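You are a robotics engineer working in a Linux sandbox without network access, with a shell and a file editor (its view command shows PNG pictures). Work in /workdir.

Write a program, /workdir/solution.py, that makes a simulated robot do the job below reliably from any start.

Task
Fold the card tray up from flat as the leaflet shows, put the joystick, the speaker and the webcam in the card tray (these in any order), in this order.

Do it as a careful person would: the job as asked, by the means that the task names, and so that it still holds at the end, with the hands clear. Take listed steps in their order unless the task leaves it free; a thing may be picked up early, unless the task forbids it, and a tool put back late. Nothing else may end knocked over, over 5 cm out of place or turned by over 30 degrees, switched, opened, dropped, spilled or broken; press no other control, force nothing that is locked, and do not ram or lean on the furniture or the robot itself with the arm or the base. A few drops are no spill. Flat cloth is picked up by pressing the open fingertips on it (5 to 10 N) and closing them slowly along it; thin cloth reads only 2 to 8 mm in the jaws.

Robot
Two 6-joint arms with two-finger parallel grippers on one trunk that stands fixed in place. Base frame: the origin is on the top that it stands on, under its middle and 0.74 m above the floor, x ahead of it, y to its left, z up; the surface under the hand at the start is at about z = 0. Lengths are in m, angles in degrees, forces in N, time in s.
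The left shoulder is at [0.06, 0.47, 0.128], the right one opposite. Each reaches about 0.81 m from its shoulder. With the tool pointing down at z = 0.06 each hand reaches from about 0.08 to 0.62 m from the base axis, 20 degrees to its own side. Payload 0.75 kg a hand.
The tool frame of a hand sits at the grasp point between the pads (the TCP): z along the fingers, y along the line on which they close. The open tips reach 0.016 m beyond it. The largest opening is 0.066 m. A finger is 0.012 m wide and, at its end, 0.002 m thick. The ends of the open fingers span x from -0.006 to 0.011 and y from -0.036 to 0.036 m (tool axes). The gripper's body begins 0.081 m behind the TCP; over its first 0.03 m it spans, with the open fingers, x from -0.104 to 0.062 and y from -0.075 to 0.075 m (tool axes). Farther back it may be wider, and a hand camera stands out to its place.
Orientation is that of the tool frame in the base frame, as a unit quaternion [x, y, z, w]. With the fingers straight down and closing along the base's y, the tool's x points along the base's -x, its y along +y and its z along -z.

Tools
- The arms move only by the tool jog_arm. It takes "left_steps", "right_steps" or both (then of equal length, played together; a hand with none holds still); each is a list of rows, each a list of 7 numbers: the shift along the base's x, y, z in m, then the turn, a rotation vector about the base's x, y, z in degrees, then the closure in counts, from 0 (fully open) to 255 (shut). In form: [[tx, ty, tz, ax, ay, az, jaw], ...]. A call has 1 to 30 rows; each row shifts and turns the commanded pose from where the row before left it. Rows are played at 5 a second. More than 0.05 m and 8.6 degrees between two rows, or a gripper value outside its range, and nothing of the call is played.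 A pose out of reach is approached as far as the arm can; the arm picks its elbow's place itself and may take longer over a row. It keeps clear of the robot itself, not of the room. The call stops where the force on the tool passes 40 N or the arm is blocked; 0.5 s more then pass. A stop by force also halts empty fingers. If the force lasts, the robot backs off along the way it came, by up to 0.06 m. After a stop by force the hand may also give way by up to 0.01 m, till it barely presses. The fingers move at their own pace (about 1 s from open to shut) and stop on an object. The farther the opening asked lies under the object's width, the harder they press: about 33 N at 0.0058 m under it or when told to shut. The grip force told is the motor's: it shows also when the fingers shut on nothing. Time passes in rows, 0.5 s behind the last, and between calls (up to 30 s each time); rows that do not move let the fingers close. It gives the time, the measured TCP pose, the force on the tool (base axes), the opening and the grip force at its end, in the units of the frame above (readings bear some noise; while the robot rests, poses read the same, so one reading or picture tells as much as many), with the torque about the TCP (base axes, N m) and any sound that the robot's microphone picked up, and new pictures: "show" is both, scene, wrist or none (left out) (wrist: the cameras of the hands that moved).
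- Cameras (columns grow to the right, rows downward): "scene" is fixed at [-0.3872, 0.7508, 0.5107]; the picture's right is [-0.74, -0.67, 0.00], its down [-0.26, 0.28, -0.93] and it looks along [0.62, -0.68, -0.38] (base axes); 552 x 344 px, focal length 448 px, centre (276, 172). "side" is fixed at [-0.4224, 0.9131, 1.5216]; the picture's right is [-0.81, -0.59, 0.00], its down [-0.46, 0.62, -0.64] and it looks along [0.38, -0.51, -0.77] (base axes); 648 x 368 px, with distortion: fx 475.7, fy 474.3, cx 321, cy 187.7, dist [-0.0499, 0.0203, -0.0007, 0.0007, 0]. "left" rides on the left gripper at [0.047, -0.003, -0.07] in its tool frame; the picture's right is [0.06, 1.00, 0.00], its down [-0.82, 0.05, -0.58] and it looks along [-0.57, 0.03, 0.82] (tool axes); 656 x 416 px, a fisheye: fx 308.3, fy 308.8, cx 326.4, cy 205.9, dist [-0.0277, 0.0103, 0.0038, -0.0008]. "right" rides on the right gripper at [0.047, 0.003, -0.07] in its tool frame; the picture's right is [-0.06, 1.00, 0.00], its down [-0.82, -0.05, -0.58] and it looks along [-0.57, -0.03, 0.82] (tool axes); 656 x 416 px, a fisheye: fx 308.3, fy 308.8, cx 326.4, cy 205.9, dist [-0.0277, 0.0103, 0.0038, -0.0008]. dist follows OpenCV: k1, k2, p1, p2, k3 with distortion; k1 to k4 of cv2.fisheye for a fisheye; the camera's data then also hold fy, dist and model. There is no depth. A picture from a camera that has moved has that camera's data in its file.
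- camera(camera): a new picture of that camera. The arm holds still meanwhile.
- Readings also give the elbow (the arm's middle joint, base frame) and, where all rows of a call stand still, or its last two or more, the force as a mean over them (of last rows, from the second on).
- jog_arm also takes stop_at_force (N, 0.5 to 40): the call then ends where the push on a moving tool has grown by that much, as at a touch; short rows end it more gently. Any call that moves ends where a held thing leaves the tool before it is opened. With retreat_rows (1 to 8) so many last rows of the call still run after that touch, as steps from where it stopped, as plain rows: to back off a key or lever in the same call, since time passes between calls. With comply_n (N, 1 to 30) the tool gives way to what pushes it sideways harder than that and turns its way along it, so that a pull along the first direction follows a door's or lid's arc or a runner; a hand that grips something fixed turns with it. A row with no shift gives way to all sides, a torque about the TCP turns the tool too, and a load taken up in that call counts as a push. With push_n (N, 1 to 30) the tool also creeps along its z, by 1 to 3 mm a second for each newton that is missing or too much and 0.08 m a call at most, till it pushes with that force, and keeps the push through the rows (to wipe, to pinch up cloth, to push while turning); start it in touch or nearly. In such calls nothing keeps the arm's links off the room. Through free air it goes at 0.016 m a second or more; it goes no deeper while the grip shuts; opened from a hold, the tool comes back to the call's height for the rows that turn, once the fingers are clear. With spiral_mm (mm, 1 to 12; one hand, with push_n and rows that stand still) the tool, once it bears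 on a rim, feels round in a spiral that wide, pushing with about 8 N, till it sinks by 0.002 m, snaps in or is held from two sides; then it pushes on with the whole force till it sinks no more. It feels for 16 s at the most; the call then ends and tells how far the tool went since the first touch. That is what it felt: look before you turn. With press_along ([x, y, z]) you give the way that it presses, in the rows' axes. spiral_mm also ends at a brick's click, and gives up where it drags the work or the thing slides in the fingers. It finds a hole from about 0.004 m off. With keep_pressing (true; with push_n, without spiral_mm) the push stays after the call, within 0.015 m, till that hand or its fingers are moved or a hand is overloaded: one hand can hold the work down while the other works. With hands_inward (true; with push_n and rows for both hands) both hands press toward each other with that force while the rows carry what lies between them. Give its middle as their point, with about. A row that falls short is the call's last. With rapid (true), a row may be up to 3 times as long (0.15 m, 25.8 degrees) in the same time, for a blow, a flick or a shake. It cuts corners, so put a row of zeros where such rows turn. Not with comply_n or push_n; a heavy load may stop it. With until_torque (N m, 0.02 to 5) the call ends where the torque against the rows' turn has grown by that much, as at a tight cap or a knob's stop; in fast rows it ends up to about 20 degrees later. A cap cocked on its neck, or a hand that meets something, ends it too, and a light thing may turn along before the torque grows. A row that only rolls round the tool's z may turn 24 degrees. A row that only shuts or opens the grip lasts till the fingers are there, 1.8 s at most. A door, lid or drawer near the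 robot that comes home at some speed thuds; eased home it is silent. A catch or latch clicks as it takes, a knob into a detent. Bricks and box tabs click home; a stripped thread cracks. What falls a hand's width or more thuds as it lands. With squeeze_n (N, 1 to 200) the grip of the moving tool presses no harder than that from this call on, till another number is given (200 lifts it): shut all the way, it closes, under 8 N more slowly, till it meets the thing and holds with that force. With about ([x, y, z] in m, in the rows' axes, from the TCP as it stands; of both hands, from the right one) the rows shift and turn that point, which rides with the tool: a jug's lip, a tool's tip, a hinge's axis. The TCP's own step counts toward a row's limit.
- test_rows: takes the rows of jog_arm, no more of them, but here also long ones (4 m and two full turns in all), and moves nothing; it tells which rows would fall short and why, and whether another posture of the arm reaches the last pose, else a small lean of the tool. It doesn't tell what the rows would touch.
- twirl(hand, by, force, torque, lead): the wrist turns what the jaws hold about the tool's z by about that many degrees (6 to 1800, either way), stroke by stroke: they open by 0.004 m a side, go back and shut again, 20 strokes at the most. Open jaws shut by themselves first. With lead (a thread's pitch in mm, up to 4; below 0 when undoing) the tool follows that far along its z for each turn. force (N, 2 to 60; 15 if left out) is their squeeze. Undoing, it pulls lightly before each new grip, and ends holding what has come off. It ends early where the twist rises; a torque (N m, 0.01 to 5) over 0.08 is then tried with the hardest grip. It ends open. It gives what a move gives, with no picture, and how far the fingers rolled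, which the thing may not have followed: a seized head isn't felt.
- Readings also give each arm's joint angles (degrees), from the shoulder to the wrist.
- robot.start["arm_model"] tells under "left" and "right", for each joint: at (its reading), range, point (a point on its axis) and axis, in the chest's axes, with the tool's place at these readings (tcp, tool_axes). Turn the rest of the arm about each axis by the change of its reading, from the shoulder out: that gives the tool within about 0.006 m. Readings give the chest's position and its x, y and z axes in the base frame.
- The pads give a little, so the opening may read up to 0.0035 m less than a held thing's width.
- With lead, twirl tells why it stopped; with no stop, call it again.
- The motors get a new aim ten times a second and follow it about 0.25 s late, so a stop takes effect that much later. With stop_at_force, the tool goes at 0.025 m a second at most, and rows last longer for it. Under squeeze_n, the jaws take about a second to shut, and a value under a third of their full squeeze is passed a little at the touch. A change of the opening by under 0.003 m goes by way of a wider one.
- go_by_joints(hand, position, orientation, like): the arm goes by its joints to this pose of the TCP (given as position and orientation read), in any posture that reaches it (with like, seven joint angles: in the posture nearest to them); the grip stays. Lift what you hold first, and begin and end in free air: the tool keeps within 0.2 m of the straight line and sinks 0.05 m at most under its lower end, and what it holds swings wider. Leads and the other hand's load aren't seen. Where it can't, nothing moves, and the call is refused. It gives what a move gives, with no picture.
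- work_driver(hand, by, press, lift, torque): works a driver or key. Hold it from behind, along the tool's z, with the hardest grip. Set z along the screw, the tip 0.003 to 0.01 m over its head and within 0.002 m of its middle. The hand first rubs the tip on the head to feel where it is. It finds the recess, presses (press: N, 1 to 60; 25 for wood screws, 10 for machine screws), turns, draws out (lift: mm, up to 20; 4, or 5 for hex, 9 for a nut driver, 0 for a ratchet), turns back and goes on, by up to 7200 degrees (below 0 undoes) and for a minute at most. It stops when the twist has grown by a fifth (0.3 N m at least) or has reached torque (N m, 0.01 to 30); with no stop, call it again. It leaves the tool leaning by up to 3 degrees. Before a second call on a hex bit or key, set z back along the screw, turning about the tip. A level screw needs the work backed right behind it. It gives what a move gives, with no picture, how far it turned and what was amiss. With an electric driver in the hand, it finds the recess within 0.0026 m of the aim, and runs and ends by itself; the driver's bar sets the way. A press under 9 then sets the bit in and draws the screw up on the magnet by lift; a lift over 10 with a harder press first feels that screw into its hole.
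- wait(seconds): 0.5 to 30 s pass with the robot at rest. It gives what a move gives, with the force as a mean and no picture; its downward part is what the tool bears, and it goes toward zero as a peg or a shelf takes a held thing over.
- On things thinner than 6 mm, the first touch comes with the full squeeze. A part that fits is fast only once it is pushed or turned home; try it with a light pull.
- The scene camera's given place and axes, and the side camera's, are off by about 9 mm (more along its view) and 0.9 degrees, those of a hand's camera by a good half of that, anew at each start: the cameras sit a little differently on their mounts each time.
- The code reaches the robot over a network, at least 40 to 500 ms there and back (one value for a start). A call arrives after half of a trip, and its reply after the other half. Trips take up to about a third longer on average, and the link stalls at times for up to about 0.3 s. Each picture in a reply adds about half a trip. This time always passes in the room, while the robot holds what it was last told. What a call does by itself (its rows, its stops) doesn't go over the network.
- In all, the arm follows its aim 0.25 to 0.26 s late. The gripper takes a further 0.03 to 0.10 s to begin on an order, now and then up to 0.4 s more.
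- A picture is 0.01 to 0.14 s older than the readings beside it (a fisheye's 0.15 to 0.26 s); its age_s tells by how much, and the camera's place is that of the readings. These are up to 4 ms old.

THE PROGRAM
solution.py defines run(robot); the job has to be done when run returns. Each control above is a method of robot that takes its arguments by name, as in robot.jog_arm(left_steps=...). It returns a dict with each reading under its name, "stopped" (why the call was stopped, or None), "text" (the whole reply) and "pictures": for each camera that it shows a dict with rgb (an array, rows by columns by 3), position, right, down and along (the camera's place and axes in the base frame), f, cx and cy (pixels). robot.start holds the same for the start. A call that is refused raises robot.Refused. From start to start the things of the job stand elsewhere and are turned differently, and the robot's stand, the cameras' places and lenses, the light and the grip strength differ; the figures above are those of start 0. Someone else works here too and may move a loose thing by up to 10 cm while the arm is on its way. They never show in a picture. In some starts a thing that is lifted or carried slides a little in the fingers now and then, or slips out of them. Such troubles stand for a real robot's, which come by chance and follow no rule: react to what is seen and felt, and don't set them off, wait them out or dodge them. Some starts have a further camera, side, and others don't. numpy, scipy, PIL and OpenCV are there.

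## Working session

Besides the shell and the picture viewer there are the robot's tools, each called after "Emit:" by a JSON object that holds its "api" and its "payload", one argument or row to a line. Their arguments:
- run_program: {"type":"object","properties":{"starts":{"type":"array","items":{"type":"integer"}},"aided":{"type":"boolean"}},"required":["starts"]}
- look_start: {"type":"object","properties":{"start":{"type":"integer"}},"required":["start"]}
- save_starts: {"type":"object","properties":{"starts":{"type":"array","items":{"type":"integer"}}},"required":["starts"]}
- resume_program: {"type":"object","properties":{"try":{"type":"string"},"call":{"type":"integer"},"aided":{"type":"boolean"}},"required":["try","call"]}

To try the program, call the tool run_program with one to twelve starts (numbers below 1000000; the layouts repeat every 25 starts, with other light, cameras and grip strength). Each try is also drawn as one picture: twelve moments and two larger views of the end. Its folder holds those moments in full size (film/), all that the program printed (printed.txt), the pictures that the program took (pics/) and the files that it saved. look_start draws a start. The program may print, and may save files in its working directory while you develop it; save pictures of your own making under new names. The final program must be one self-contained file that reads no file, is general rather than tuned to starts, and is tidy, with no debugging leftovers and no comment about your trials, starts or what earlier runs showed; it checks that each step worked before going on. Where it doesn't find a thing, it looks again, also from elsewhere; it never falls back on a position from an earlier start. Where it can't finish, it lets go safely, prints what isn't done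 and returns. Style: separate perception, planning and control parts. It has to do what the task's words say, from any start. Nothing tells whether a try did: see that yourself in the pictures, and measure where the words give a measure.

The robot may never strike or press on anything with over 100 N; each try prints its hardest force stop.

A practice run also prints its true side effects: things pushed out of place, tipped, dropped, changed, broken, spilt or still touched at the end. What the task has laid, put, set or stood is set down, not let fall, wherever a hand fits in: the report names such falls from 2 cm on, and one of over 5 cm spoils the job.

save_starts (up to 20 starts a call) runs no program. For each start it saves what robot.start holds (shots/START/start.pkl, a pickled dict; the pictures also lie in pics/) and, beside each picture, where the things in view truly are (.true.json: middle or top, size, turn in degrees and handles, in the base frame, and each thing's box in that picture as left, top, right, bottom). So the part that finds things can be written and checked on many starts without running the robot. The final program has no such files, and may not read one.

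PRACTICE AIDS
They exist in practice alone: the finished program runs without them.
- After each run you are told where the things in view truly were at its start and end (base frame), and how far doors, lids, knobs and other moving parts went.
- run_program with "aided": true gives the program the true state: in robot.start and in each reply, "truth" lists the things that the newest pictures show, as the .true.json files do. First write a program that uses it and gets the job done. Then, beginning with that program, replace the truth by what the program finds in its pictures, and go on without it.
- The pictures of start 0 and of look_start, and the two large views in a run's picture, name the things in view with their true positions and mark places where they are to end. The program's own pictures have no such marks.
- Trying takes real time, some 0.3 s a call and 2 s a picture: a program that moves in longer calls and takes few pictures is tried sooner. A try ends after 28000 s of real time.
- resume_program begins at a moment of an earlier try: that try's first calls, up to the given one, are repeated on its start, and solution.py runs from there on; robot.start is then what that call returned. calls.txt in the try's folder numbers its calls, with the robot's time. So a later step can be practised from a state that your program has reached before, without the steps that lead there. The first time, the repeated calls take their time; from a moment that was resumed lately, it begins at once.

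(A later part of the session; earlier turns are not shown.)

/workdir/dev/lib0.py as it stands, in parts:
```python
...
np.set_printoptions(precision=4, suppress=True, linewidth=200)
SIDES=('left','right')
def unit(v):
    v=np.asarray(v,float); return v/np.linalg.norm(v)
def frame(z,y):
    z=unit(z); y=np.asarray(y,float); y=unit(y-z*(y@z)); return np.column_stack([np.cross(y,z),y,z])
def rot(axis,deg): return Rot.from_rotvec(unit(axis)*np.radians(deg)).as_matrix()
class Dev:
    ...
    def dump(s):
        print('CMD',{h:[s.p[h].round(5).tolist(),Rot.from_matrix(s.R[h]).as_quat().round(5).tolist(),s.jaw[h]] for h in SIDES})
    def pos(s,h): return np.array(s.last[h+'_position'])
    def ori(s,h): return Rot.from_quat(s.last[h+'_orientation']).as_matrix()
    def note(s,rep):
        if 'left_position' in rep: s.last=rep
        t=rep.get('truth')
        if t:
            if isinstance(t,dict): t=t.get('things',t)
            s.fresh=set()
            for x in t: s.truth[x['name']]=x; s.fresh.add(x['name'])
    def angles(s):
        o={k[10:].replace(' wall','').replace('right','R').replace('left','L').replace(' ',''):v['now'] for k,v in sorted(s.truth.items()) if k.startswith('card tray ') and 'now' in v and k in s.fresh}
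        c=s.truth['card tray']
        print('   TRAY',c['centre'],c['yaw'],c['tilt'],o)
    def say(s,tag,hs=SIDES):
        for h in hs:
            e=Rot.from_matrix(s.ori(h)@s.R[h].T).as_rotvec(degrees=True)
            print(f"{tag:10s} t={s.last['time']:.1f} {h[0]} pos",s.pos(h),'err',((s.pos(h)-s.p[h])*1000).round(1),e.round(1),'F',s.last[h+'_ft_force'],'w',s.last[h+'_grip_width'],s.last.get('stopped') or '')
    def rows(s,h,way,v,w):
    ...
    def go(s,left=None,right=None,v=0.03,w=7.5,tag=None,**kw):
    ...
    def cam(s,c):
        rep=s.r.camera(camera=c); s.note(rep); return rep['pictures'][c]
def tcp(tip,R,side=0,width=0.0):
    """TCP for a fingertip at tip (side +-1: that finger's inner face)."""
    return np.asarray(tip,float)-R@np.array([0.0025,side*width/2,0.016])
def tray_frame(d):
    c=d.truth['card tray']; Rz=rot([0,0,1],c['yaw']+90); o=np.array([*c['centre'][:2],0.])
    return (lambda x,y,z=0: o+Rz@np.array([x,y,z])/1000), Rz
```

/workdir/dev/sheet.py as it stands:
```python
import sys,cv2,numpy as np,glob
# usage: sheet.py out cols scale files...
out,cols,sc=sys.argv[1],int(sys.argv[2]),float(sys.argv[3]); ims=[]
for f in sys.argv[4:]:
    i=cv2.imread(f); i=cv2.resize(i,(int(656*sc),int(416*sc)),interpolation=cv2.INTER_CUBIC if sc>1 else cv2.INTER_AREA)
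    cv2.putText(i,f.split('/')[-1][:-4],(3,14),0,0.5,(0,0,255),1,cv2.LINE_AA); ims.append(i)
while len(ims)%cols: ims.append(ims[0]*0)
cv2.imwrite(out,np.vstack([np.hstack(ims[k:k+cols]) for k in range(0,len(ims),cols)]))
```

View /workdir/tmp/a.png

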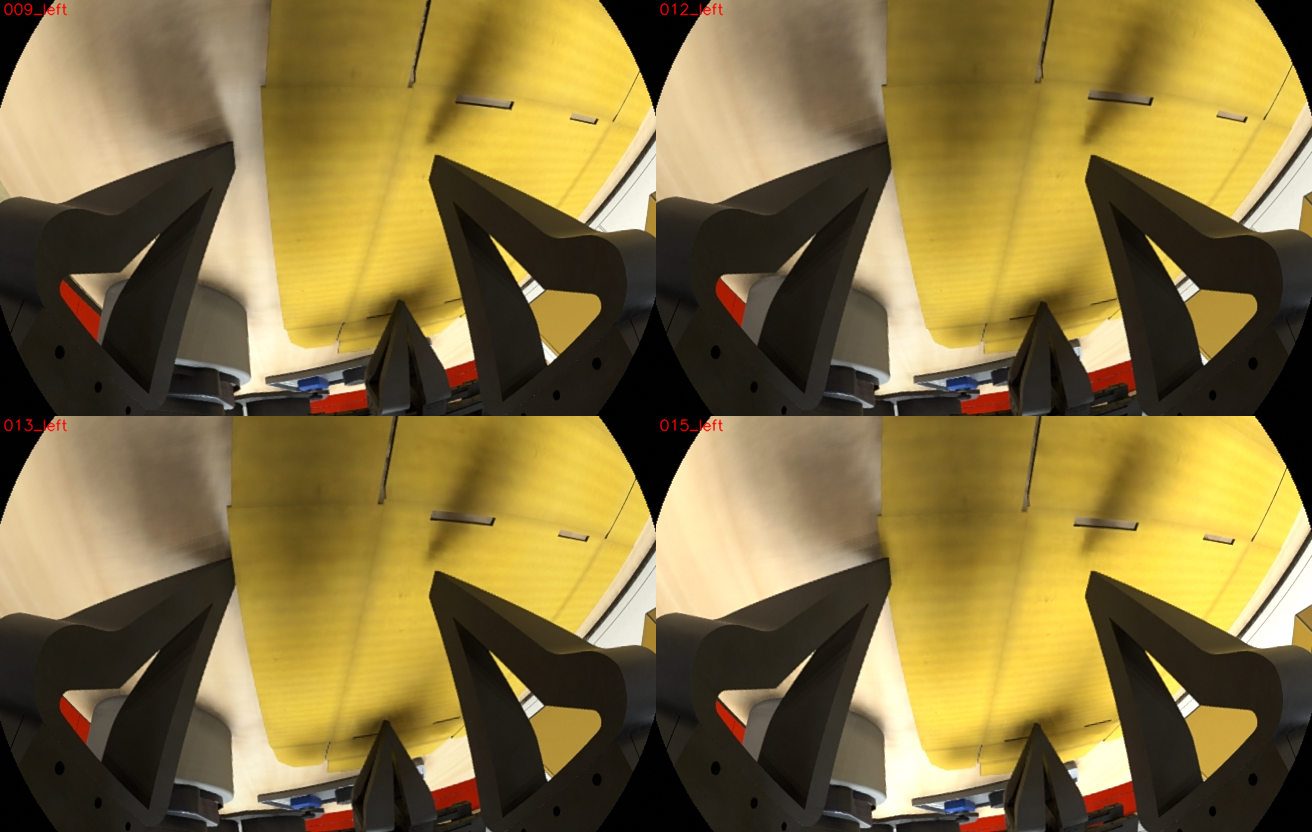

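```bash
cd /workdir; cat > dev/e3.py <<'E'
def run(robot):
    d=Dev(robot); T,Rz=tray_frame(d)
    def R(a): return Rz@rot([0,1,0],a)@frame([0,0,-1],[1,0,0])
    def P(x,z,a,w): return (tcp(T(x+6,20,z+3),R(a),1,w),R(a),255*(1-w/0.066))
    d.go(left=([0.15,0.35,0.22],R(0)))
    d.go(left=P(-53,40,-3,.066),tag='above',show='wrist')
    d.go(left=P(-53,0,-3,.066),v=0.008,tag='down')
    d.go(left=P(-53,-5,-3,.066),v=0.008,tag='down',show='wrist'); d.angles()
    for w in (.060,.056):
        d.go(left=P(-53,-5,-3,w)+(4,),tag='close',show='wrist'); d.angles()
    for a,w in ((2,.054),(8,.052),(16,.050),(25,.048),(35,.040),(40,.03),(40,0.015)):
        d.go(left=P(-53,-5,a,w)+(6,),tag='rot%d'%a,show='wrist'); d.angles()
    d.go(left=P(-53,-5,40,.066)+(6,),tag='open',show='wrist'); d.angles()
    d.note(robot.wait(seconds=10)); d.cam('left'); d.angles()
    d.dump()
E
cat dev/lib0.py dev/e3.py > solution.py
```

```text
(no output)
```

Emit:
{"api": "run_program", "payload": {
  "starts": [12],
  "aided": true
}}

```text
start 12: the program ran to its end; ended at 44 s after 16 calls; force stops 0; side effects: kit tray is still touched; picture: runs/006_start12/film.png
truly, at the start (base frame, m): card tray middle [0.182, 0.06, 0.001], turned -87.0 degrees; joystick middle [0.115, -0.256, 0.02], turned -65.0 degrees; card tray inside top [0.186, 0.06, 0.002], turned -87.0 degrees; speaker middle [0.173, -0.229, 0.014], turned -65.0 degrees; webcam middle [0.234, -0.2, 0.018], turned -65.0 degrees; purple plug middle [0.536, 0.501, 0.007], turned 90.0 degrees; purple plug middle [0.536, 0.559, 0.007], turned 90.0 degrees; purple lead middle [0.648, 0.53, 0.003]; kit parts tray middle [0.169, -0.231, 0.006], turned -65.0 degrees; white plug middle [0.536, 0.733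, 0.007], turned 90.0 degrees; folding leaflet middle [0.422, 0.121, 0.133], turned -92.0 degrees; yellow lead middle [0.648, 0.646, 0.003]; wiring chart middle [0.286, 0.82, 0.133], turned 90.0 degrees; card tray left back ear middle [0.263, 0.187, 0.001], turned to 0.0 degrees (shut 90.0, open 0.0); card tray left inner wall middle [0.172, 0.23, 0.001], turned to 0.0 degrees (shut 90.0, open 0.0); white plug middle [0.536, 0.791, 0.007], turned 90.0 degrees
truly, at the end (base frame, m): card tray middle [0.186, 0.055, 0.001], turned -87.0 degrees; joystick middle [0.115, -0.257, 0.02], turned -65.0 degrees; card tray inside top [0.19, 0.055, 0.002], turned -87.0 degrees; speaker middle [0.174, -0.23, 0.014], turned -65.0 degrees; webcam middle [0.235, -0.201, 0.018], turned -65.0 degrees; card tray front wall middle [0.097, 0.05, 0.001], turned to 0.4 degrees (shut 90.0, open 0.0); card tray left front ear middle [0.092, 0.173, 0.001], turned to 0.0 degrees (shut 90.0, open 0.0); card tray left outer wall middle [0.18, 0.174, 0.001], turned to 0.6 degrees (shut 90.0, open 0.0); card tray right front ear middle [0.104, -0.072, 0.001], turned to 0.1 degrees (shut 90.0, open 0.0); card tray left wall top middle [0.179, 0.2, 0.002], turned to 0.0 degrees (shut 90.0, open 0.0); card tray right outer wall middle [0.192, -0.065, 0.001], turned to 0.2 degrees (shut 90.0, open 0.0); card tray back wall middle [0.276, 0.059, 0.001], turned to 0.0 degrees (shut 90.0, open 0.0); card tray left inner wall middle [0.178, 0.225, 0.002], turned to -0.0 degrees (shut 90.0, open 0.0); card tray right wall top middle [0.193, -0.09, 0.001], turned to 0.2 degrees (shut 90.0, open 0.0); card tray left back ear middle [0.268, 0.181, 0.001], turned to 0.2 degrees (shut 90.0, open 0.0); card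 tray right inner wall middle [0.195, -0.116, 0.001], turned to 0.1 degrees (shut 90.0, open 0.0)
truly, parts that move: card tray left back ear turns from 90 (shut) to 0 (open) degrees: 0 at the start, 0 to 0.2 on the way, 0.2 at the end; card tray left inner wall turns from 90 (shut) to 0 (open) degrees: 0 at the start, 0 to 0 on the way, -0 at the end; card tray left wall top turns from 90 (shut) to 0 (open) degrees: 0 at the start, 0 to 0 on the way, 0 at the end; card tray left outer wall turns from 90 (shut) to 0 (open) degrees: 0 at the start, 0 to 0.6 on the way, 0.6 at the end; card tray left front ear turns from 90 (shut) to 0 (open) degrees: 0 at the start, 0 to 0 on the way, 0 at the end; card tray front wall turns from 90 (shut) to 0 (open) degrees: 0 at the start, 0 to 6.1 on the way, 0.4 at the end; card tray back wall turns from 90 (shut) to 0 (open) degrees: 0 at the start, 0 to 0 on the way, 0 at the end; card tray right inner wall turns from 90 (shut) to 0 (open) degrees: 0 at the start, 0 to 0.2 on the way, 0.1 at the end
2, 0.059, 0.001] -87.0 0 {'back': -0.0, 'front': 0.2, 'Lbackear': 0.0, 'Lfrontear': 0.0, 'Linner': -0.0, 'Louter': 0.0, 'Ltop': -0.0, 'Rfrontear': 0.1, 'Rinner': -0.0, 'Router': 0.2, 'Rtop': 0.0}
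rot16      t=21.1 l pos [0.1083 0.076  0.0256] err [-6.3  2.   5.3] [-0.4 -0.2  0.1] F [-3.5, 7.4, 7.8] w 0.0496 
   TRAY [0.182, 0.059, 0.001] -87.0 0 {'back': -0.0, 'front': 0.2, 'Lbackear': 0.0, 'Lfrontear': 0.0, 'Linner': -0.0, 'Louter': 0.0, 'Ltop': -0.0, 'Rfrontear': 0.1, 'Rinner': -0.0, 'Router': 0.2, 'Rtop': 0.0}
rot25      t=23.2 l pos [0.1124 0.0766 0.0275] err [-6.8  2.4  4.9] [-0.1  0.2  0.2] F [-4.4, 8.6, 8.3] w 0.0476 
   TRAY [0.182, 0.059, 0.001] -87.0 0 {'back': -0.0, 'front': 0.2, 'Lbackear': 0.0, 'Lfrontear': 0.0, 'Linner': -0.0, 'Louter': 0.0, 'Ltop': -0.0, 'Rfrontear': 0.1, 'Rinner': -0.0, 'Router': 0.1, 'Rtop': -0.0}
rot35      t=25.9 l pos [0.1195 0.0776 0.0272] err [-7.5  3.   4.6] [0.1 0.7 0.3] F [-4.1, 6.1, 7.9] w 0.0389 
   TRAY [0.182, 0.058, 0.001] -87.0 0 {'back': -0.0, 'front': 0.2, 'Lbackear': 0.0, 'Lfrontear': 0.0, 'Linner': -0.0, 'Louter': 0.1, 'Ltop': -0.0, 'Rfrontear': 0.1, 'Rinner': -0.0, 'Router': 0.1, 'Rtop': -0.0}
rot40      t=28.5 l pos [0.1245 0.078  0.0244] err [-8.4  3.   4.5] [ 0.   0.7 -0. ] F [-5.0, 5.9, 6.1] w 0.0287 
   TRAY [0.181, 0.058, 0.001] -87.0 0 {'back': -0.0, 'front': 0.2, 'Lbackear': -0.0, 'Lfrontear': 0.0, 'Linner': -0.0, 'Louter': 0.1, 'Ltop': -0.0, 'Rfrontear': 0.1, 'Rinner': -0.0, 'Router': 0.1, 'Rtop': -0.0}
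rot40      t=30.7 l pos [0.1296 0.0786 0.0196] err [-9.1  3.3  4.5] [0.2 0.8 0.1] F [-6.0, 7.8, 7.7] w 0.0135 
   TRAY [0.181, 0.058, 0.001] -87.0 0 {'back': -0.0, 'front': 0.2, 'Lbackear': 0.0, 'Lfrontear': 0.0, 'Linner': -0.0, 'Louter': 0.1, 'Ltop': -0.0, 'Rfrontear': 0.0, 'Rinner': -0.0, 'Router': 0.1, 'Rtop': -0.0}
open       t=32.9 l pos [0.1173 0.0739 0.0362] err [-1.9 -0.3  4.7] [-0.5  1.   0.6] F [2.4, -4.4, 6.8] w 0.0644 
   TRAY [0.186, 0.055, 0.001] -87.0 0 {'back': 0.0, 'front': 0.4, 'Lbackear': 0.2, 'Lfrontear': 0.0, 'Linner': -0.0, 'Louter': 0.6, 'Ltop': 0.0, 'Rfrontear': 0.1, 'Rinner': 0.2, 'Router': 0.2, 'Rtop': 0.2}
   TRAY [0.186, 0.055, 0.001] -87.0 0 {'back': 0.0, 'front': 0.4, 'Lbackear': 0.2, 'Lfrontear': 0.0, 'Linner': -0.0, 'Louter': 0.6, 'Ltop': 0.0, 'Rfrontear': 0.1, 'Rinner': 0.1, 'Router': 0.2, 'Rtop': 0.2}
CMD {'left': [[0.11917, 0.07423, 0.03147], [0.64684, 0.68163, -0.24809, -0.23543], 0.0], 'right': [[0.3651, -0.4042, 0.2698], [0.001, 0.99995, -0.003, -0.009], 0]}
```

```bash
cd /workdir; cut -c1-110 runs/006_start12/printed.txt | head -18; P=runs/006_start12/pics; python3 dev/sheet.py tmp/a.png 3 0.9 $(ls $P/0[0-9][0-9]_left.png | sed -n '3,8p')
```

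```text
above      t=6.3 l pos [0.0993 0.0821 0.0569] err [-1.1  8.9 -0.4] [0.4 0.1 0. ] F [0.8, 6.8, -0.3] w 0.0659 
down       t=8.3 l pos [0.0995 0.0742 0.0197] err [-0.9  1.   2.4] [-0.4  0.1 -0.3] F [0.6, -1.7, 4.6] w 0.065
down       t=9.3 l pos [0.0996 0.0742 0.0196] err [-0.8  1.   7.3] [-0.5 -0.  -0.2] F [-0.3, -0.1, 15.9] w 0.0
   TRAY [0.182, 0.06, 0.001] -87.0 0 {'back': -0.0, 'front': 0.0, 'Lbackear': 0.0, 'Lfrontear': 0.0, 'Linner':
close      t=11.7 l pos [0.1012 0.0738 0.0194] err [-2.2  0.4  7. ] [-0.9 -0.1 -0.3] F [-0.7, 3.8, 10.2] w 0.0
   TRAY [0.181, 0.059, 0.001] -87.0 0 {'back': -0.0, 'front': 0.1, 'Lbackear': 0.0, 'Lfrontear': 0.0, 'Linner'
close      t=13.6 l pos [0.1011 0.0737 0.0194] err [-4.3  0.2  6.9] [-0.9 -0.1 -0.4] F [-1.4, 2.2, 9.0] w 0.05
   TRAY [0.181, 0.059, 0.001] -87.0 0 {'back': -0.0, 'front': 0.1, 'Lbackear': 0.0, 'Lfrontear': 0.0, 'Linner'
rot2       t=16.3 l pos [0.1016 0.0743 0.0216] err [-6.2  0.7  6.7] [-0.8 -0.1 -0.6] F [-3.9, 4.8, 11.6] w 0.0
   TRAY [0.182, 0.059, 0.001] -87.0 0 {'back': -0.0, 'front': 6.1, 'Lbackear': 0.0, 'Lfrontear': 0.0, 'Linner'
rot8       t=18.9 l pos [0.1055 0.0751 0.0231] err [-5.2  1.3  5.6] [-0.5 -0.1 -0.3] F [-3.1, 7.1, 9.7] w 0.05
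   TRAY [0.182, 0.059, 0.001] -87.0 0 {'back': -0.0, 'front': 0.2, 'Lbackear': 0.0, 'Lfrontear': 0.0, 'Linner'
rot16      t=21.1 l pos [0.1083 0.076  0.0256] err [-6.3  2.   5.3] [-0.4 -0.2  0.1] F [-3.5, 7.4, 7.8] w 0.04
   TRAY [0.182, 0.059, 0.001] -87.0 0 {'back': -0.0, 'front': 0.2, 'Lbackear': 0.0, 'Lfrontear': 0.0, 'Linner'
rot25      t=23.2 l pos [0.1124 0.0766 0.0275] err [-6.8  2.4  4.9] [-0.1  0.2  0.2] F [-4.4, 8.6, 8.3] w 0.04
   TRAY [0.182, 0.059, 0.001] -87.0 0 {'back': -0.0, 'front': 0.2, 'Lbackear': 0.0, 'Lfrontear': 0.0, 'Linner'
rot35      t=25.9 l pos [0.1195 0.0776 0.0272] err [-7.5  3.   4.6] [0.1 0.7 0.3] F [-4.1, 6.1, 7.9] w 0.0389 
   TRAY [0.182, 0.058, 0.001] -87.0 0 {'back': -0.0, 'front': 0.2, 'Lbackear': 0.0, 'Lfrontear': 0.0, 'Linner'
```

View /workdir/tmp/a.png

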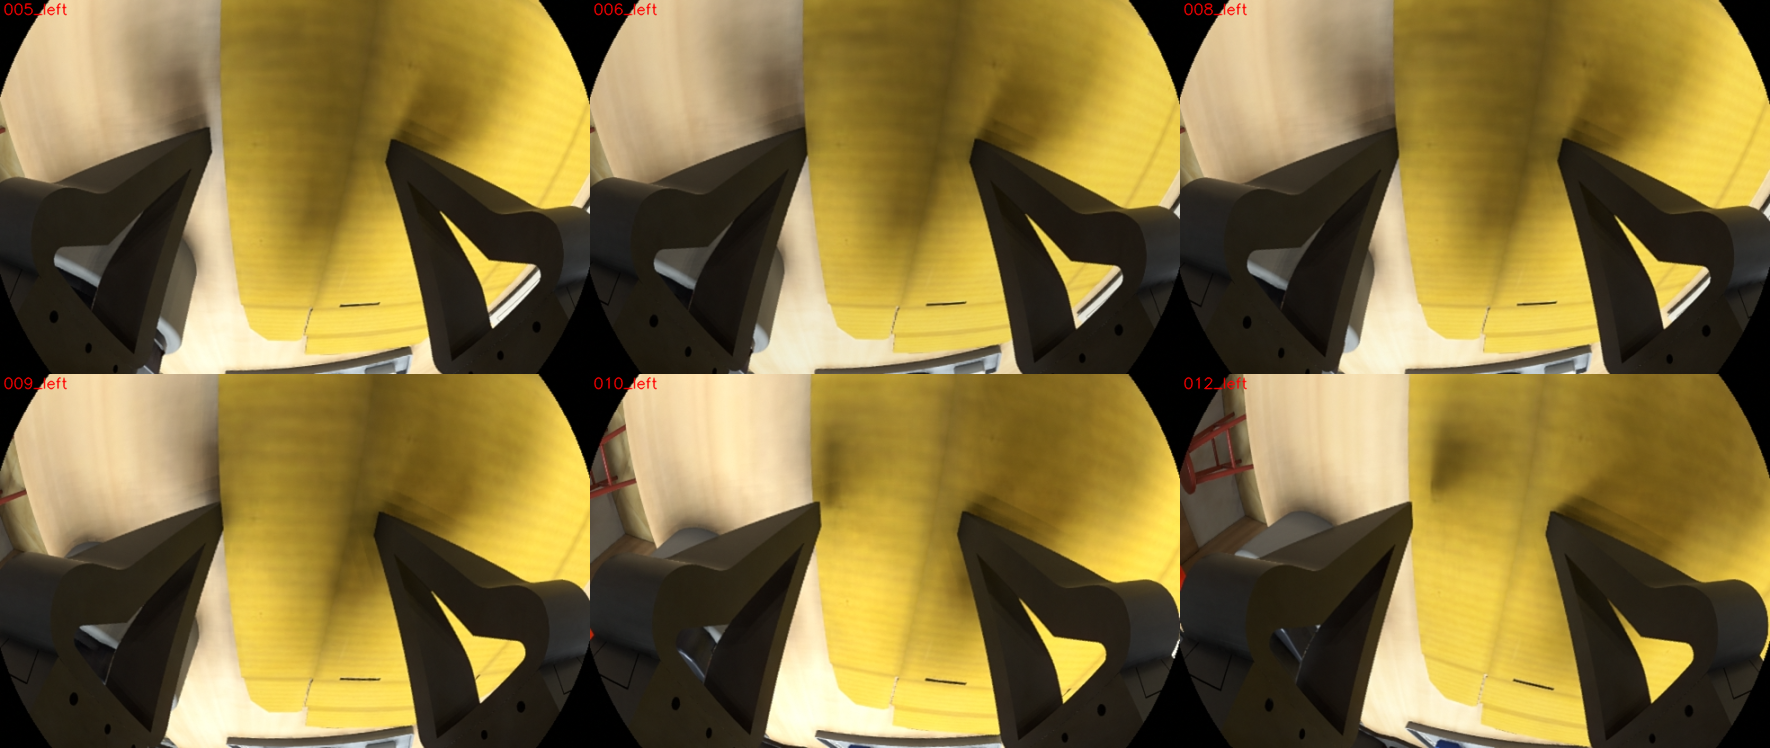

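```bash
cd /workdir; python3 - <<'E'
s=open('dev/lib0.py').read()
s=s.replace("SIDES=('left','right')","SIDES=('left','right')\nimport builtins\ndef print(*a):\n    with open('log.txt','a') as f: builtins.print(*a,file=f)",1)
s=s.replace("s.last[h+'_grip_width'],s.last.get","s.last[h+'_grip_width'],s.last[h+'_grasp_force'],s.last.get")
s=s.replace("and k in s.fresh}","and k in s.fresh and abs(v['now'])>0.7}")
open('dev/lib0.py','w').write(s)
E
cat > dev/e3.py <<'E'
def run(robot):
    d=Dev(robot); T,Rz=tray_frame(d)
    def R(a): return Rz@rot([0,1,0],a)@frame([0,0,-1],[1,0,0])
    def P(x,z,a,w,j=None): return (tcp(T(x+6,20,z+3),R(a),1,w),R(a),255*(1-w/0.066) if j is None else j)
    d.go(left=([0.15,0.35,0.22],R(0)))
    for k,(sq,zz,top) in enumerate(((8,-9,25),(14,-11,40))):
        d.go(left=P(-51,30,-3,.066),tag='above',squeeze_n=200)
        d.go(left=P(-51,0,-3,.066),v=0.008,tag='down')
        d.go(left=P(-51,zz,-3,.066),v=0.008,tag='down',show='wrist'); d.angles()
        d.go(left=P(-51,zz,-3,.064,255)+(1,),tag='close',squeeze_n=sq,show='wrist'); d.angles()
        d.go(left=[P(-51,zz,a,.062-a*0.00015,255)+(1,) for a in range(2,top,5)],tag='rot',show='wrist'); d.angles()
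        d.go(left=P(-51,30,top,.062,0)+(6,),tag='open',show='wrist'); d.angles()
        T,Rz=tray_frame(d)
    d.dump()
E
cat dev/lib0.py dev/e3.py > solution.py
```

```text
(no output)
```

Emit:
{"api": "run_program", "payload": {
  "starts": [12],
  "aided": true
}}

```text
start 12: the program ran to its end; ended at 27 s after 13 calls; force stops 0; side effects: none; picture: runs/007_start12/film.png
truly, at the start (base frame, m): card tray middle [0.182, 0.06, 0.001], turned -87.0 degrees; joystick middle [0.115, -0.256, 0.02], turned -65.0 degrees; card tray inside top [0.186, 0.06, 0.002], turned -87.0 degrees; speaker middle [0.173, -0.229, 0.014], turned -65.0 degrees; webcam middle [0.234, -0.2, 0.018], turned -65.0 degrees; purple plug middle [0.536, 0.501, 0.007], turned 90.0 degrees; purple plug middle [0.536, 0.559, 0.007], turned 90.0 degrees; purple lead middle [0.648, 0.53, 0.003]; kit parts tray middle [0.169, -0.231, 0.006], turned -65.0 degrees; white plug middle [0.536, 0.733, 0.007], turned 90.0 degrees; folding leaflet middle [0.422, 0.121, 0.133], turned -92.0 degrees; yellow lead middle [0.648, 0.646, 0.003]; wiring chart middle [0.286, 0.82, 0.133], turned 90.0 degrees; card tray left back ear middle [0.263, 0.187, 0.001], turned to 0.0 degrees (shut 90.0, open 0.0); card tray left inner wall middle [0.172, 0.23, 0.001], turned to 0.0 degrees (shut 90.0, open 0.0); white plug middle [0.536, 0.791, 0.007], turned 90.0 degrees
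truly, at the end (base frame, m): card tray middle [0.168, 0.056, 0.001], turned -86.0 degrees; joystick middle [0.115, -0.256, 0.02], turned -65.0 degrees; card tray inside top [0.172, 0.056, 0.002], turned -86.0 degrees; speaker middle [0.173, -0.229, 0.014], turned -65.0 degrees; webcam middle [0.234, -0.2, 0.018], turned -65.0 degrees; card tray front wall middle [0.079, 0.049, 0.001], turned to 0.3 degrees (shut 90.0, open 0.0); card tray left front ear middle [0.071, 0.171, 0.001], turned to 0.2 degrees (shut 90.0, open 0.0); card tray left outer wall middle [0.159, 0.175, 0.001], turned to 0.2 degrees (shut 90.0, open 0.0); card tray left wall top middle [0.157, 0.201, 0.001], turned to 0.0 degrees (shut 90.0, open 0.0); card tray back wall middle [0.257, 0.062, 0.001], turned to 0.0 degrees (shut 90.0, open 0.0); card tray right front ear middle [0.089, -0.073, 0.001], turned to 0.1 degrees (shut 90.0, open 0.0); card tray right outer wall middle [0.177, -0.063, 0.001], turned to 0.1 degrees (shut 90.0, open 0.0); card tray left inner wall middle [0.155, 0.226, 0.001], turned to -0.0 degrees (shut 90.0, open 0.0); card tray left back ear middle [0.247, 0.184, 0.001], turned to 0.2 degrees (shut 90.0, open 0.0); card tray right wall top middle [0.178, -0.089, 0.001], turned to -0.0 degrees (shut 90.0, open 0.0); card tray right inner wall middle [0.18, -0.115, 0.001], turned to 0.0 degrees (shut 90.0, open 0.0)
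truly, parts that move: card tray left back ear turns from 90 (shut) to 0 (open) degrees: 0 at the start, 0 to 0.2 on the way, 0.2 at the end; card tray left inner wall turns from 90 (shut) to 0 (open) degrees: 0 at the start, 0 to 0 on the way, -0 at the end; card tray left wall top turns from 90 (shut) to 0 (open) degrees: 0 at the start, 0 to 0 on the way, 0 at the end; card tray left outer wall turns from 90 (shut) to 0 (open) degrees: 0 at the start, 0 to 0.3 on the way, 0.2 at the end; card tray left front ear turns from 90 (shut) to 0 (open) degrees: 0 at the start, 0 to 0.2 on the way, 0.2 at the end; card tray front wall turns from 90 (shut) to 0 (open) degrees: 0 at the start, 0 to 0.3 on the way, 0.3 at the end; card tray back wall turns from 90 (shut) to 0 (open) degrees: 0 at the start, 0 to 0 on the way, 0 at the end; card tray right inner wall turns from 90 (shut) to 0 (open) degrees: 0 at the start, 0 to 0 on the way, 0 at the end
```

```bash
cd /workdir; R=$(ls -d runs/* | tail -1); cut -c1-150 $R/log.txt; P=$R/pics; python3 dev/sheet.py tmp/a.png 4 0.7 $(ls $P/0[0-9][0-9]_left.png | sed -n '2,9p')
```

```text
above      t=6.2 l pos [0.101  0.0832 0.0468] err [-1.4  9.8 -0.5] [ 0.5  0.2 -0.1] F [0.7, 6.7, -0.1] w 0.0659 0.1 
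down       t=7.8 l pos [0.1013 0.0755 0.0208] err [-1.1  2.1  3.5] [-0.4  0.2 -0.3] F [0.2, -0.6, 3.4] w 0.0659 0.0 
down       t=9.0 l pos [0.1012 0.0751 0.0195] err [-1.2  1.7 11.2] [-0.6  0.1 -0.2] F [-0.7, 3.4, 19.4] w 0.0657 0.1 
   TRAY [0.182, 0.06, 0.001] -87.0 0 {}
close      t=10.7 l pos [0.1006 0.0745 0.0195] err [-2.8  1.1 11.2] [-0.9 -0.1 -0.4] F [-1.8, 5.9, 17.2] w 0.062 7.0 
   TRAY [0.18, 0.059, 0.001] -87.0 0 {}
rot        t=13.2 l pos [0.1156 0.0778 0.025 ] err [0.6 3.8 5.2] [-0.4 -0.1  0.5] F [0.4, 3.9, 6.0] w 0.0378 0.2 
   TRAY [0.177, 0.058, 0.001] -87.0 0 {}
open       t=15.3 l pos [0.1097 0.0821 0.0528] err [-5.1  8.1 -7.8] [ 1.3  0.5 -0.2] F [-1.1, -0.2, -4.6] w 0.0661 0.1 
   TRAY [0.174, 0.058, 0.001] -86.0 0 {}
above      t=17.1 l pos [0.0937 0.0743 0.0455] err [-0.5  4.3 -1.8] [0.5 0.4 0.1] F [0.6, -4.9, -1.1] w 0.0661 0.0 
down       t=18.7 l pos [0.0945 0.0735 0.0217] err [0.3 3.5 4.4] [-0.4  0.1  0.1] F [0.1, -1.2, 3.3] w 0.0661 0.1 
down       t=19.9 l pos [0.0944 0.0729 0.0193] err [ 0.2  2.9 13. ] [-0.5 -0.   0.2] F [-2.5, 3.9, 20.8] w 0.066 0.0 
   TRAY [0.174, 0.057, 0.001] -86.0 0 {}
close      t=21.6 l pos [0.0948 0.0715 0.0196] err [-0.4  1.5 13.3] [-1.2 -0.1 -0.1] F [-1.1, 3.6, 19.1] w 0.0614 12.8 
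   TRAY [0.174, 0.056, 0.001] -86.0 0 {}
rot        t=24.2 l pos [0.1145 0.0779 0.0226] err [-0.5  6.5  0.8] [ 0.4 -0.3  0.5] F [-3.1, 6.8, 0.7] w 0.0199 0.0 
   TRAY [0.168, 0.056, 0.001] -86.0 0 {}
open       t=26.3 l pos [0.1112 0.0774 0.0568] err [-3.3  6.  -8.4] [1.4 0.4 0.1] F [-1.1, 1.1, -4.3] w 0.0659 0.1 
   TRAY [0.168, 0.056, 0.001] -86.0 0 {}
CMD {'left': [[0.11446, 0.07138, 0.06518], [0.64087, 0.68725, -0.25014, -0.23326], 0], 'right': [[0.3651, -0.4042, 0.2698], [0.001, 0.99995, -0.003, -
```

View /workdir/tmp/a.png

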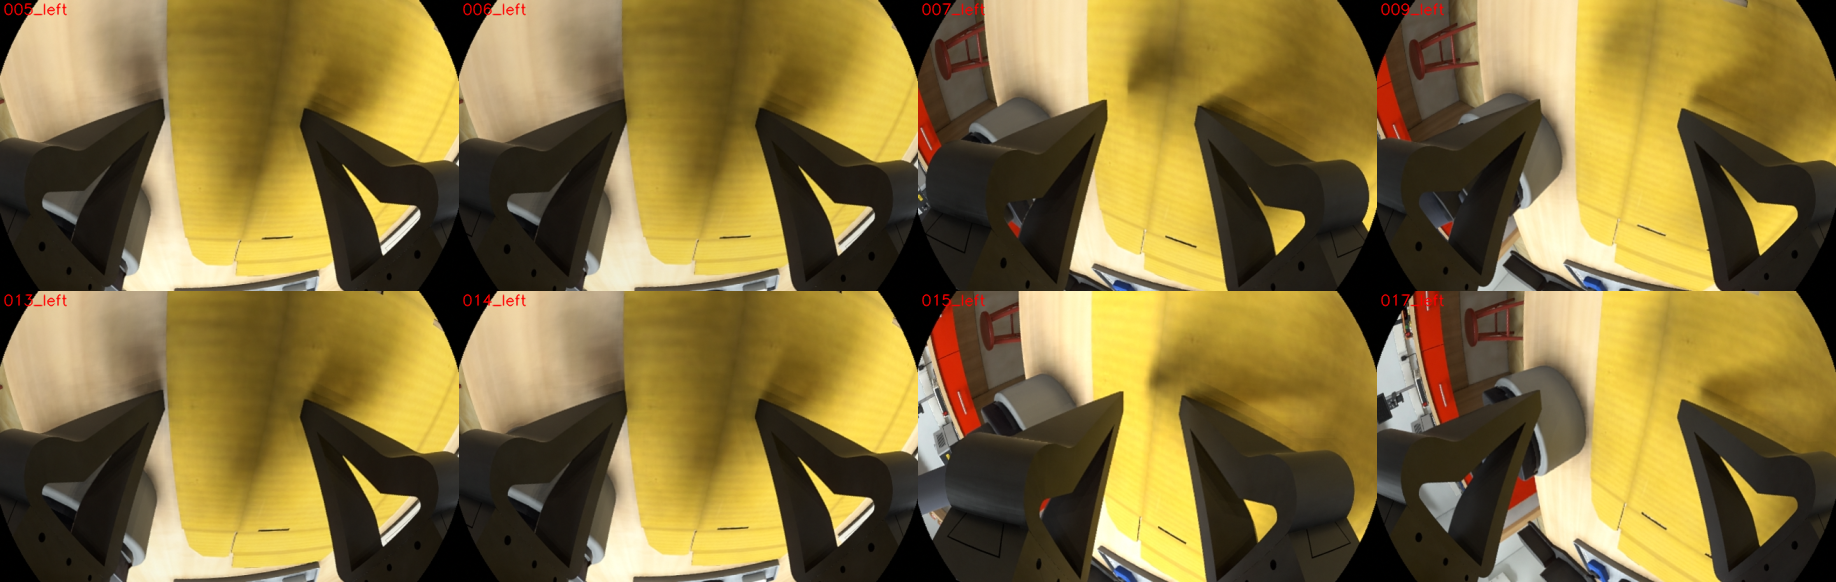

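```bash
cd /workdir; pip list 2>/dev/null | head -40 | tr '\n' ';' | tr -s ' '; which gcc g++ cc; cat > dev/e3.py <<'E'
def run(robot):
    d=Dev(robot); T,Rz=tray_frame(d)
    def R(a): return Rz@rot([0,1,0],a)@frame([0,0,-1],[1,0,0])
    def P(x,z,a,w,j=None): return (tcp(T(x+6,20,z+3),R(a),1,w),R(a),255*(1-w/0.066) if j is None else j)
    def rep(tag):
        Rm=d.ori('left'); w=d.last['left_grip_width']
        tip=d.pos('left')+Rm@np.array([0.0025,-w/2,0.016]); tin=d.pos('left')+Rm@np.array([0.0025,w/2,0.016])
        print(tag,d.last['time'],'outer',(tip*1e3).round(1),'inner',(tin*1e3).round(1),'w',w,d.last['left_grasp_force'],d.last['left_ft_force'],'front',d.truth['card tray front wall']['now'],'card tray front wall' in d.fresh, d.truth['card tray']['centre'])
    d.go(left=([0.15,0.35,0.22],R(0)))
    for k,(sq,zz,a0) in enumerate(((8,-9,-3),(12,-11,-1))):
        d.go(left=P(-51,30,a0,.066),squeeze_n=200)
        d.go(left=P(-51,0,a0,.066),v=0.008)
        d.go(left=P(-51,zz,a0,.066),v=0.008,show='wrist'); rep('down')
        d.go(left=P(-51,zz,a0,.064,255)+(1,),squeeze_n=sq); rep('close')
        for a in (1,2,3,4,4,4,5,6,8,10,13,16,20):
            d.go(left=P(-51,zz,a0+a,.063,255)+(1,)); rep('rot%d'%a)
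            if d.last['left_grip_width']<0.05: break
        d.go(left=P(-51,30,a0+a,.062,0)+(6,),show='wrist'); d.angles()
        T,Rz=tray_frame(d)
    d.dump()
E
cat dev/lib0.py dev/e3.py > solution.py
```

```text
which: no gcc in (/usr/local/sbin:/usr/local/bin:/usr/sbin:/usr/bin:/sbin:/bin)
which: no g++ in (/usr/local/sbin:/usr/local/bin:/usr/sbin:/usr/bin:/sbin:/bin)
which: no cc in (/usr/local/sbin:/usr/local/bin:/usr/sbin:/usr/bin:/sbin:/bin)
```

Emit:
{"api": "run_program", "payload": {
  "starts": [12],
  "aided": true
}}

```text
start 12: the program ran to its end; ended at 33 s after 22 calls; force stops 0; side effects: none; picture: runs/008_start12/film.png
truly, at the start (base frame, m): card tray middle [0.182, 0.06, 0.001], turned -87.0 degrees; joystick middle [0.115, -0.256, 0.02], turned -65.0 degrees; card tray inside top [0.186, 0.06, 0.002], turned -87.0 degrees; speaker middle [0.173, -0.229, 0.014], turned -65.0 degrees; webcam middle [0.234, -0.2, 0.018], turned -65.0 degrees; purple plug middle [0.536, 0.501, 0.007], turned 90.0 degrees; purple plug middle [0.536, 0.559, 0.007], turned 90.0 degrees; purple lead middle [0.648, 0.53, 0.003]; kit parts tray middle [0.169, -0.231, 0.006], turned -65.0 degrees; white plug middle [0.536, 0.733, 0.007], turned 90.0 degrees; folding leaflet middle [0.422, 0.121, 0.133], turned -92.0 degrees; yellow lead middle [0.648, 0.646, 0.003]; wiring chart middle [0.286, 0.82, 0.133], turned 90.0 degrees; card tray left back ear middle [0.263, 0.187, 0.001], turned to 0.0 degrees (shut 90.0, open 0.0); card tray left inner wall middle [0.172, 0.23, 0.001], turned to 0.0 degrees (shut 90.0, open 0.0); white plug middle [0.536, 0.791, 0.007], turned 90.0 degrees
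truly, at the end (base frame, m): card tray middle [0.169, 0.059, 0.001], turned -87.0 degrees; joystick middle [0.115, -0.256, 0.02], turned -65.0 degrees; card tray inside top [0.173, 0.06, 0.002], turned -87.0 degrees; speaker middle [0.173, -0.229, 0.014], turned -65.0 degrees; webcam middle [0.234, -0.2, 0.018], turned -65.0 degrees; card tray front wall middle [0.08, 0.054, 0.001], turned to 0.3 degrees (shut 90.0, open 0.0); card tray left front ear middle [0.074, 0.176, 0.001], turned to 0.2 degrees (shut 90.0, open 0.0); card tray left outer wall middle [0.162, 0.179, 0.001], turned to 0.1 degrees (shut 90.0, open 0.0); card tray left wall top middle [0.161, 0.204, 0.001], turned to -0.0 degrees (shut 90.0, open 0.0); card tray right front ear middle [0.089, -0.068, 0.001], turned to 0.2 degrees (shut 90.0, open 0.0); card tray left inner wall middle [0.159, 0.23, 0.001], turned to -0.0 degrees (shut 90.0, open 0.0); card tray right outer wall middle [0.177, -0.06, 0.001], turned to 0.0 degrees (shut 90.0, open 0.0); card tray back wall middle [0.259, 0.065, 0.001], turned to 0.0 degrees (shut 90.0, open 0.0); card tray right wall top middle [0.178, -0.086, 0.001], turned to 0.0 degrees (shut 90.0, open 0.0); card tray left back ear middle [0.25, 0.187, 0.001], turned to 0.0 degrees (shut 90.0, open 0.0); card tray right inner wall middle [0.18, -0.111, 0.001], turned to -0.0 degrees (shut 90.0, open 0.0)
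truly, parts that move: card tray left back ear turns from 90 (shut) to 0 (open) degrees: 0 at the start, 0 to 0 on the way, 0 at the end; card tray left inner wall turns from 90 (shut) to 0 (open) degrees: 0 at the start, 0 to 0 on the way, -0 at the end; card tray left wall top turns from 90 (shut) to 0 (open) degrees: 0 at the start, 0 to 0 on the way, -0 at the end; card tray left outer wall turns from 90 (shut) to 0 (open) degrees: 0 at the start, 0 to 0.2 on the way, 0.1 at the end; card tray left front ear turns from 90 (shut) to 0 (open) degrees: 0 at the start, 0 to 0.2 on the way, 0.2 at the end; card tray front wall turns from 90 (shut) to 0 (open) degrees: 0 at the start, 0 to 10 on the way, 0.3 at the end; card tray back wall turns from 90 (shut) to 0 (open) degrees: 0 at the start, 0 to 0 on the way, 0 at the end; card tray right inner wall turns from 90 (shut) to 0 (open) degrees: 0 at the start, 0 to 0 on the way, -0 at the end
```

```bash
cd /workdir; R=$(ls -d runs/* | tail -1); cut -c1-170 $R/log.txt
```

```text
down 9.0 outer [69.4 75.7  1.8] inner [134.9  79.1   5.2] w 0.0657 0.1 [-0.6, 3.4, 19.5] front 0.0 True [0.182, 0.06, 0.001]
close 10.7 outer [71.7 75.1  1.7] inner [133.4  78.4   5.1] w 0.0618 5.0 [-0.9, 7.2, 18.1] front 0.0 True [0.181, 0.059, 0.001]
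rot1 11.7 outer [71.8 75.2  2.3] inner [133.3  78.5   4.9] w 0.0617 7.5 [-1.8, 3.3, 16.8] front 0.8 True [0.181, 0.059, 0.001]
rot2 12.7 outer [71.8 75.3  3.4] inner [133.   78.5   4.9] w 0.0613 7.8 [-2.7, 5.7, 16.8] front 2.2 True [0.181, 0.059, 0.001]
rot3 13.8 outer [71.6 75.4  4.4] inner [132.9  78.6   4.7] w 0.0613 7.6 [-2.6, 8.7, 17.3] front 3.7 True [0.181, 0.059, 0.001]
rot4 14.8 outer [71.6 75.3  5.5] inner [132.9  78.6   4.6] w 0.0614 6.9 [-3.0, 5.3, 15.4] front 5.0 True [0.181, 0.059, 0.001]
rot4 15.7 outer [71.6 75.2  5.5] inner [132.9  78.5   4.6] w 0.0614 7.4 [-1.3, 4.0, 15.7] front 5.1 True [0.181, 0.059, 0.001]
rot4 16.8 outer [71.6 75.3  5.5] inner [132.9  78.4   4.6] w 0.0614 7.6 [-1.9, 3.8, 14.6] front 5.1 True [0.181, 0.059, 0.001]
rot5 17.7 outer [71.6 75.5  6.6] inner [132.9  78.6   4.5] w 0.0614 7.5 [-2.2, 7.1, 15.2] front 6.5 True [0.181, 0.059, 0.001]
rot6 18.7 outer [71.7 75.5  7.1] inner [132.8  78.5   4.3] w 0.0613 7.4 [-3.0, 6.6, 16.0] front 7.3 True [0.181, 0.059, 0.001]
rot8 19.7 outer [71.8 75.9  9.3] inner [132.8  78.9   4.3] w 0.0612 6.8 [-2.5, 7.0, 13.0] front 10.0 True [0.181, 0.059, 0.001]
rot10 21.3 outer [85.7 76.4  9.1] inner [131.4  79.    3.8] w 0.0461 0.3 [1.1, 2.1, 11.8] front 0.0 True [0.18, 0.058, 0.001]
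   TRAY [0.176, 0.06, 0.001] -87.0 0 {}
down 27.9 outer [66.2 75.5  3.8] inner [132.1  79.2   5. ] w 0.066 0.1 [0.0, 3.7, 19.6] front 0.1 True [0.176, 0.059, 0.001]
close 29.7 outer [75.3 75.1  3.8] inner [131.4  78.3   5.1] w 0.0562 4.7 [0.0, 3.9, 18.5] front -0.0 True [0.175, 0.058, 0.001]
rot1 30.8 outer [85.4 74.9  4.2] inner [127.1  77.3   4.7] w 0.0417 1.7 [2.0, 4.2, 15.5] front 0.1 True [0.175, 0.058, 0.001]
   TRAY [0.169, 0.059, 0.001] -87.0 0 {}
CMD {'left': [[0.09919, 0.0735, 0.049], [0.68835, 0.72537, 0.0, 0.0], 0], 'right': [[0.3651, -0.4042, 0.2698], [0.001, 0.99995, -0.003, -0.009], 0]}
```

```bash
cd /workdir; cat > dev/e3.py <<'E'
def run(robot):
    d=Dev(robot); T,Rz=tray_frame(d)
    def R(a): return Rz@rot([0,1,0],a)@frame([0,0,-1],[1,0,0])
    def P(x,z,a,w,j=None): return (tcp(T(x+6,20,z+3),R(a),1,w),R(a),255*(1-w/0.066) if j is None else j)
    def rep(tag):
        Rm=d.ori('left'); w=d.last['left_grip_width']
        tip=d.pos('left')+Rm@np.array([0.0025,-w/2,0.016]); tin=d.pos('left')+Rm@np.array([0.0025,w/2,0.016])
        print(tag,'out',(tip*1e3).round(1)[::2],'in',(tin*1e3).round(1)[::2],'w',w,d.last['left_grasp_force'],'Fz',d.last['left_ft_force'][2],'front',d.truth['card tray front wall']['now'],d.truth['card tray']['tilt'])
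    d.go(left=([0.15,0.35,0.22],R(0)))
    for k,(sq,zz,a0) in enumerate(((15,-15,-4),(4,-11,-4),(22,-20,-4))):
        d.go(left=P(-51,30,a0,.066),squeeze_n=200)
        d.go(left=P(-51,0,a0,.066),v=0.008)
        d.go(left=P(-51,zz,a0,.066),v=0.008,show='wrist'); rep('down')
        d.go(left=P(-51,zz,a0,.064,255)+(1,),squeeze_n=sq); rep('close')
        for a in (3,5,7,9,11,13,15,17,19,22,25,28,32,36,40):
            d.go(left=P(-51,zz,a0+a,.063,255)+(1,)); rep('rot%d'%a)
            if d.last['left_grip_width']<0.05: break
        d.go(left=P(-51,30,a0+a,.062,0)+(6,),show='wrist'); d.angles()
        T,Rz=tray_frame(d)
    d.dump()
E
cat dev/lib0.py dev/e3.py > solution.py
```

```text
(no output)
```

Emit:
{"api": "run_program", "payload": {
  "starts": [12],
  "aided": true
}}

```text
start 12: the program ran to its end; ended at 41 s after 27 calls; force stops 3, the hardest at 47 N; side effects: none; picture: runs/009_start12/film.png
truly, at the start (base frame, m): card tray middle [0.182, 0.06, 0.001], turned -87.0 degrees; joystick middle [0.115, -0.256, 0.02], turned -65.0 degrees; card tray inside top [0.186, 0.06, 0.002], turned -87.0 degrees; speaker middle [0.173, -0.229, 0.014], turned -65.0 degrees; webcam middle [0.234, -0.2, 0.018], turned -65.0 degrees; purple plug middle [0.536, 0.501, 0.007], turned 90.0 degrees; purple plug middle [0.536, 0.559, 0.007], turned 90.0 degrees; purple lead middle [0.648, 0.53, 0.003]; kit parts tray middle [0.169, -0.231, 0.006], turned -65.0 degrees; white plug middle [0.536, 0.733, 0.007], turned 90.0 degrees; folding leaflet middle [0.422, 0.121, 0.133], turned -92.0 degrees; yellow lead middle [0.648, 0.646, 0.003]; wiring chart middle [0.286, 0.82, 0.133], turned 90.0 degrees; card tray left back ear middle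 [0.263, 0.187, 0.001], turned to 0.0 degrees (shut 90.0, open 0.0); card tray left inner wall middle [0.172, 0.23, 0.001], turned to 0.0 degrees (shut 90.0, open 0.0); white plug middle [0.536, 0.791, 0.007], turned 90.0 degrees
truly, at the end (base frame, m): card tray middle [0.203, 0.061, 0.001], turned -86.0 degrees; joystick middle [0.115, -0.257, 0.02], turned -65.0 degrees; card tray inside top [0.207, 0.061, 0.002], turned -86.0 degrees; speaker middle [0.173, -0.23, 0.014], turned -65.0 degrees; webcam middle [0.235, -0.201, 0.018], turned -65.0 degrees; card tray front wall middle [0.113, 0.055, 0.003], turned to 4.7 degrees (shut 90.0, open 0.0); card tray left front ear middle [0.107, 0.177, 0.003], turned to 0.0 degrees (shut 90.0, open 0.0); card tray left outer wall middle [0.195, 0.18, 0.001], turned to 0.1 degrees (shut 90.0, open 0.0); card tray right front ear middle [0.123, -0.067, 0.003], turned to 1.1 degrees (shut 90.0, open 0.0); card tray left wall top middle [0.193, 0.206, 0.001], turned to -0.0 degrees (shut 90.0, open 0.0); card tray right outer wall middle [0.211, -0.058, 0.001], turned to 0.3 degrees (shut 90.0, open 0.0); card tray left inner wall middle [0.192, 0.231, 0.001], turned to -0.0 degrees (shut 90.0, open 0.0); card tray back wall middle [0.292, 0.067, 0.001], turned to 0.0 degrees (shut 90.0, open 0.0); card tray right wall top middle [0.212, -0.084, 0.001], turned to 0.1 degrees (shut 90.0, open 0.0); card tray left back ear middle [0.283, 0.189, 0.001], turned to 0.1 degrees (shut 90.0, open 0.0); card tray right inner wall middle [0.214, -0.11, 0.001], turned to 0.1 degrees (shut 90.0, open 0.0)
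truly, parts that move: card tray left back ear turns from 90 (shut) to 0 (open) degrees: 0 at the start, 0 to 0.1 on the way, 0.1 at the end; card tray left inner wall turns from 90 (shut) to 0 (open) degrees: 0 at the start, 0 to 0 on the way, -0 at the end; card tray left wall top turns from 90 (shut) to 0 (open) degrees: 0 at the start, 0 to 0 on the way, -0 at the end; card tray left outer wall turns from 90 (shut) to 0 (open) degrees: 0 at the start, 0 to 0.4 on the way, 0.1 at the end; card tray left front ear turns from 90 (shut) to 0 (open) degrees: 0 at the start, 0 to 0 on the way, 0 at the end; card tray front wall turns from 90 (shut) to 0 (open) degrees: 0 at the start, 0 to 19 on the way, 4.7 at the end; card tray back wall turns from 90 (shut) to 0 (open) degrees: 0 at the start, 0 to 0 on the way, 0 at the end; card tray right inner wall turns from 90 (shut) to 0 (open) degrees: 0 at the start, 0 to 0.1 on the way, 0.1 at the end
```

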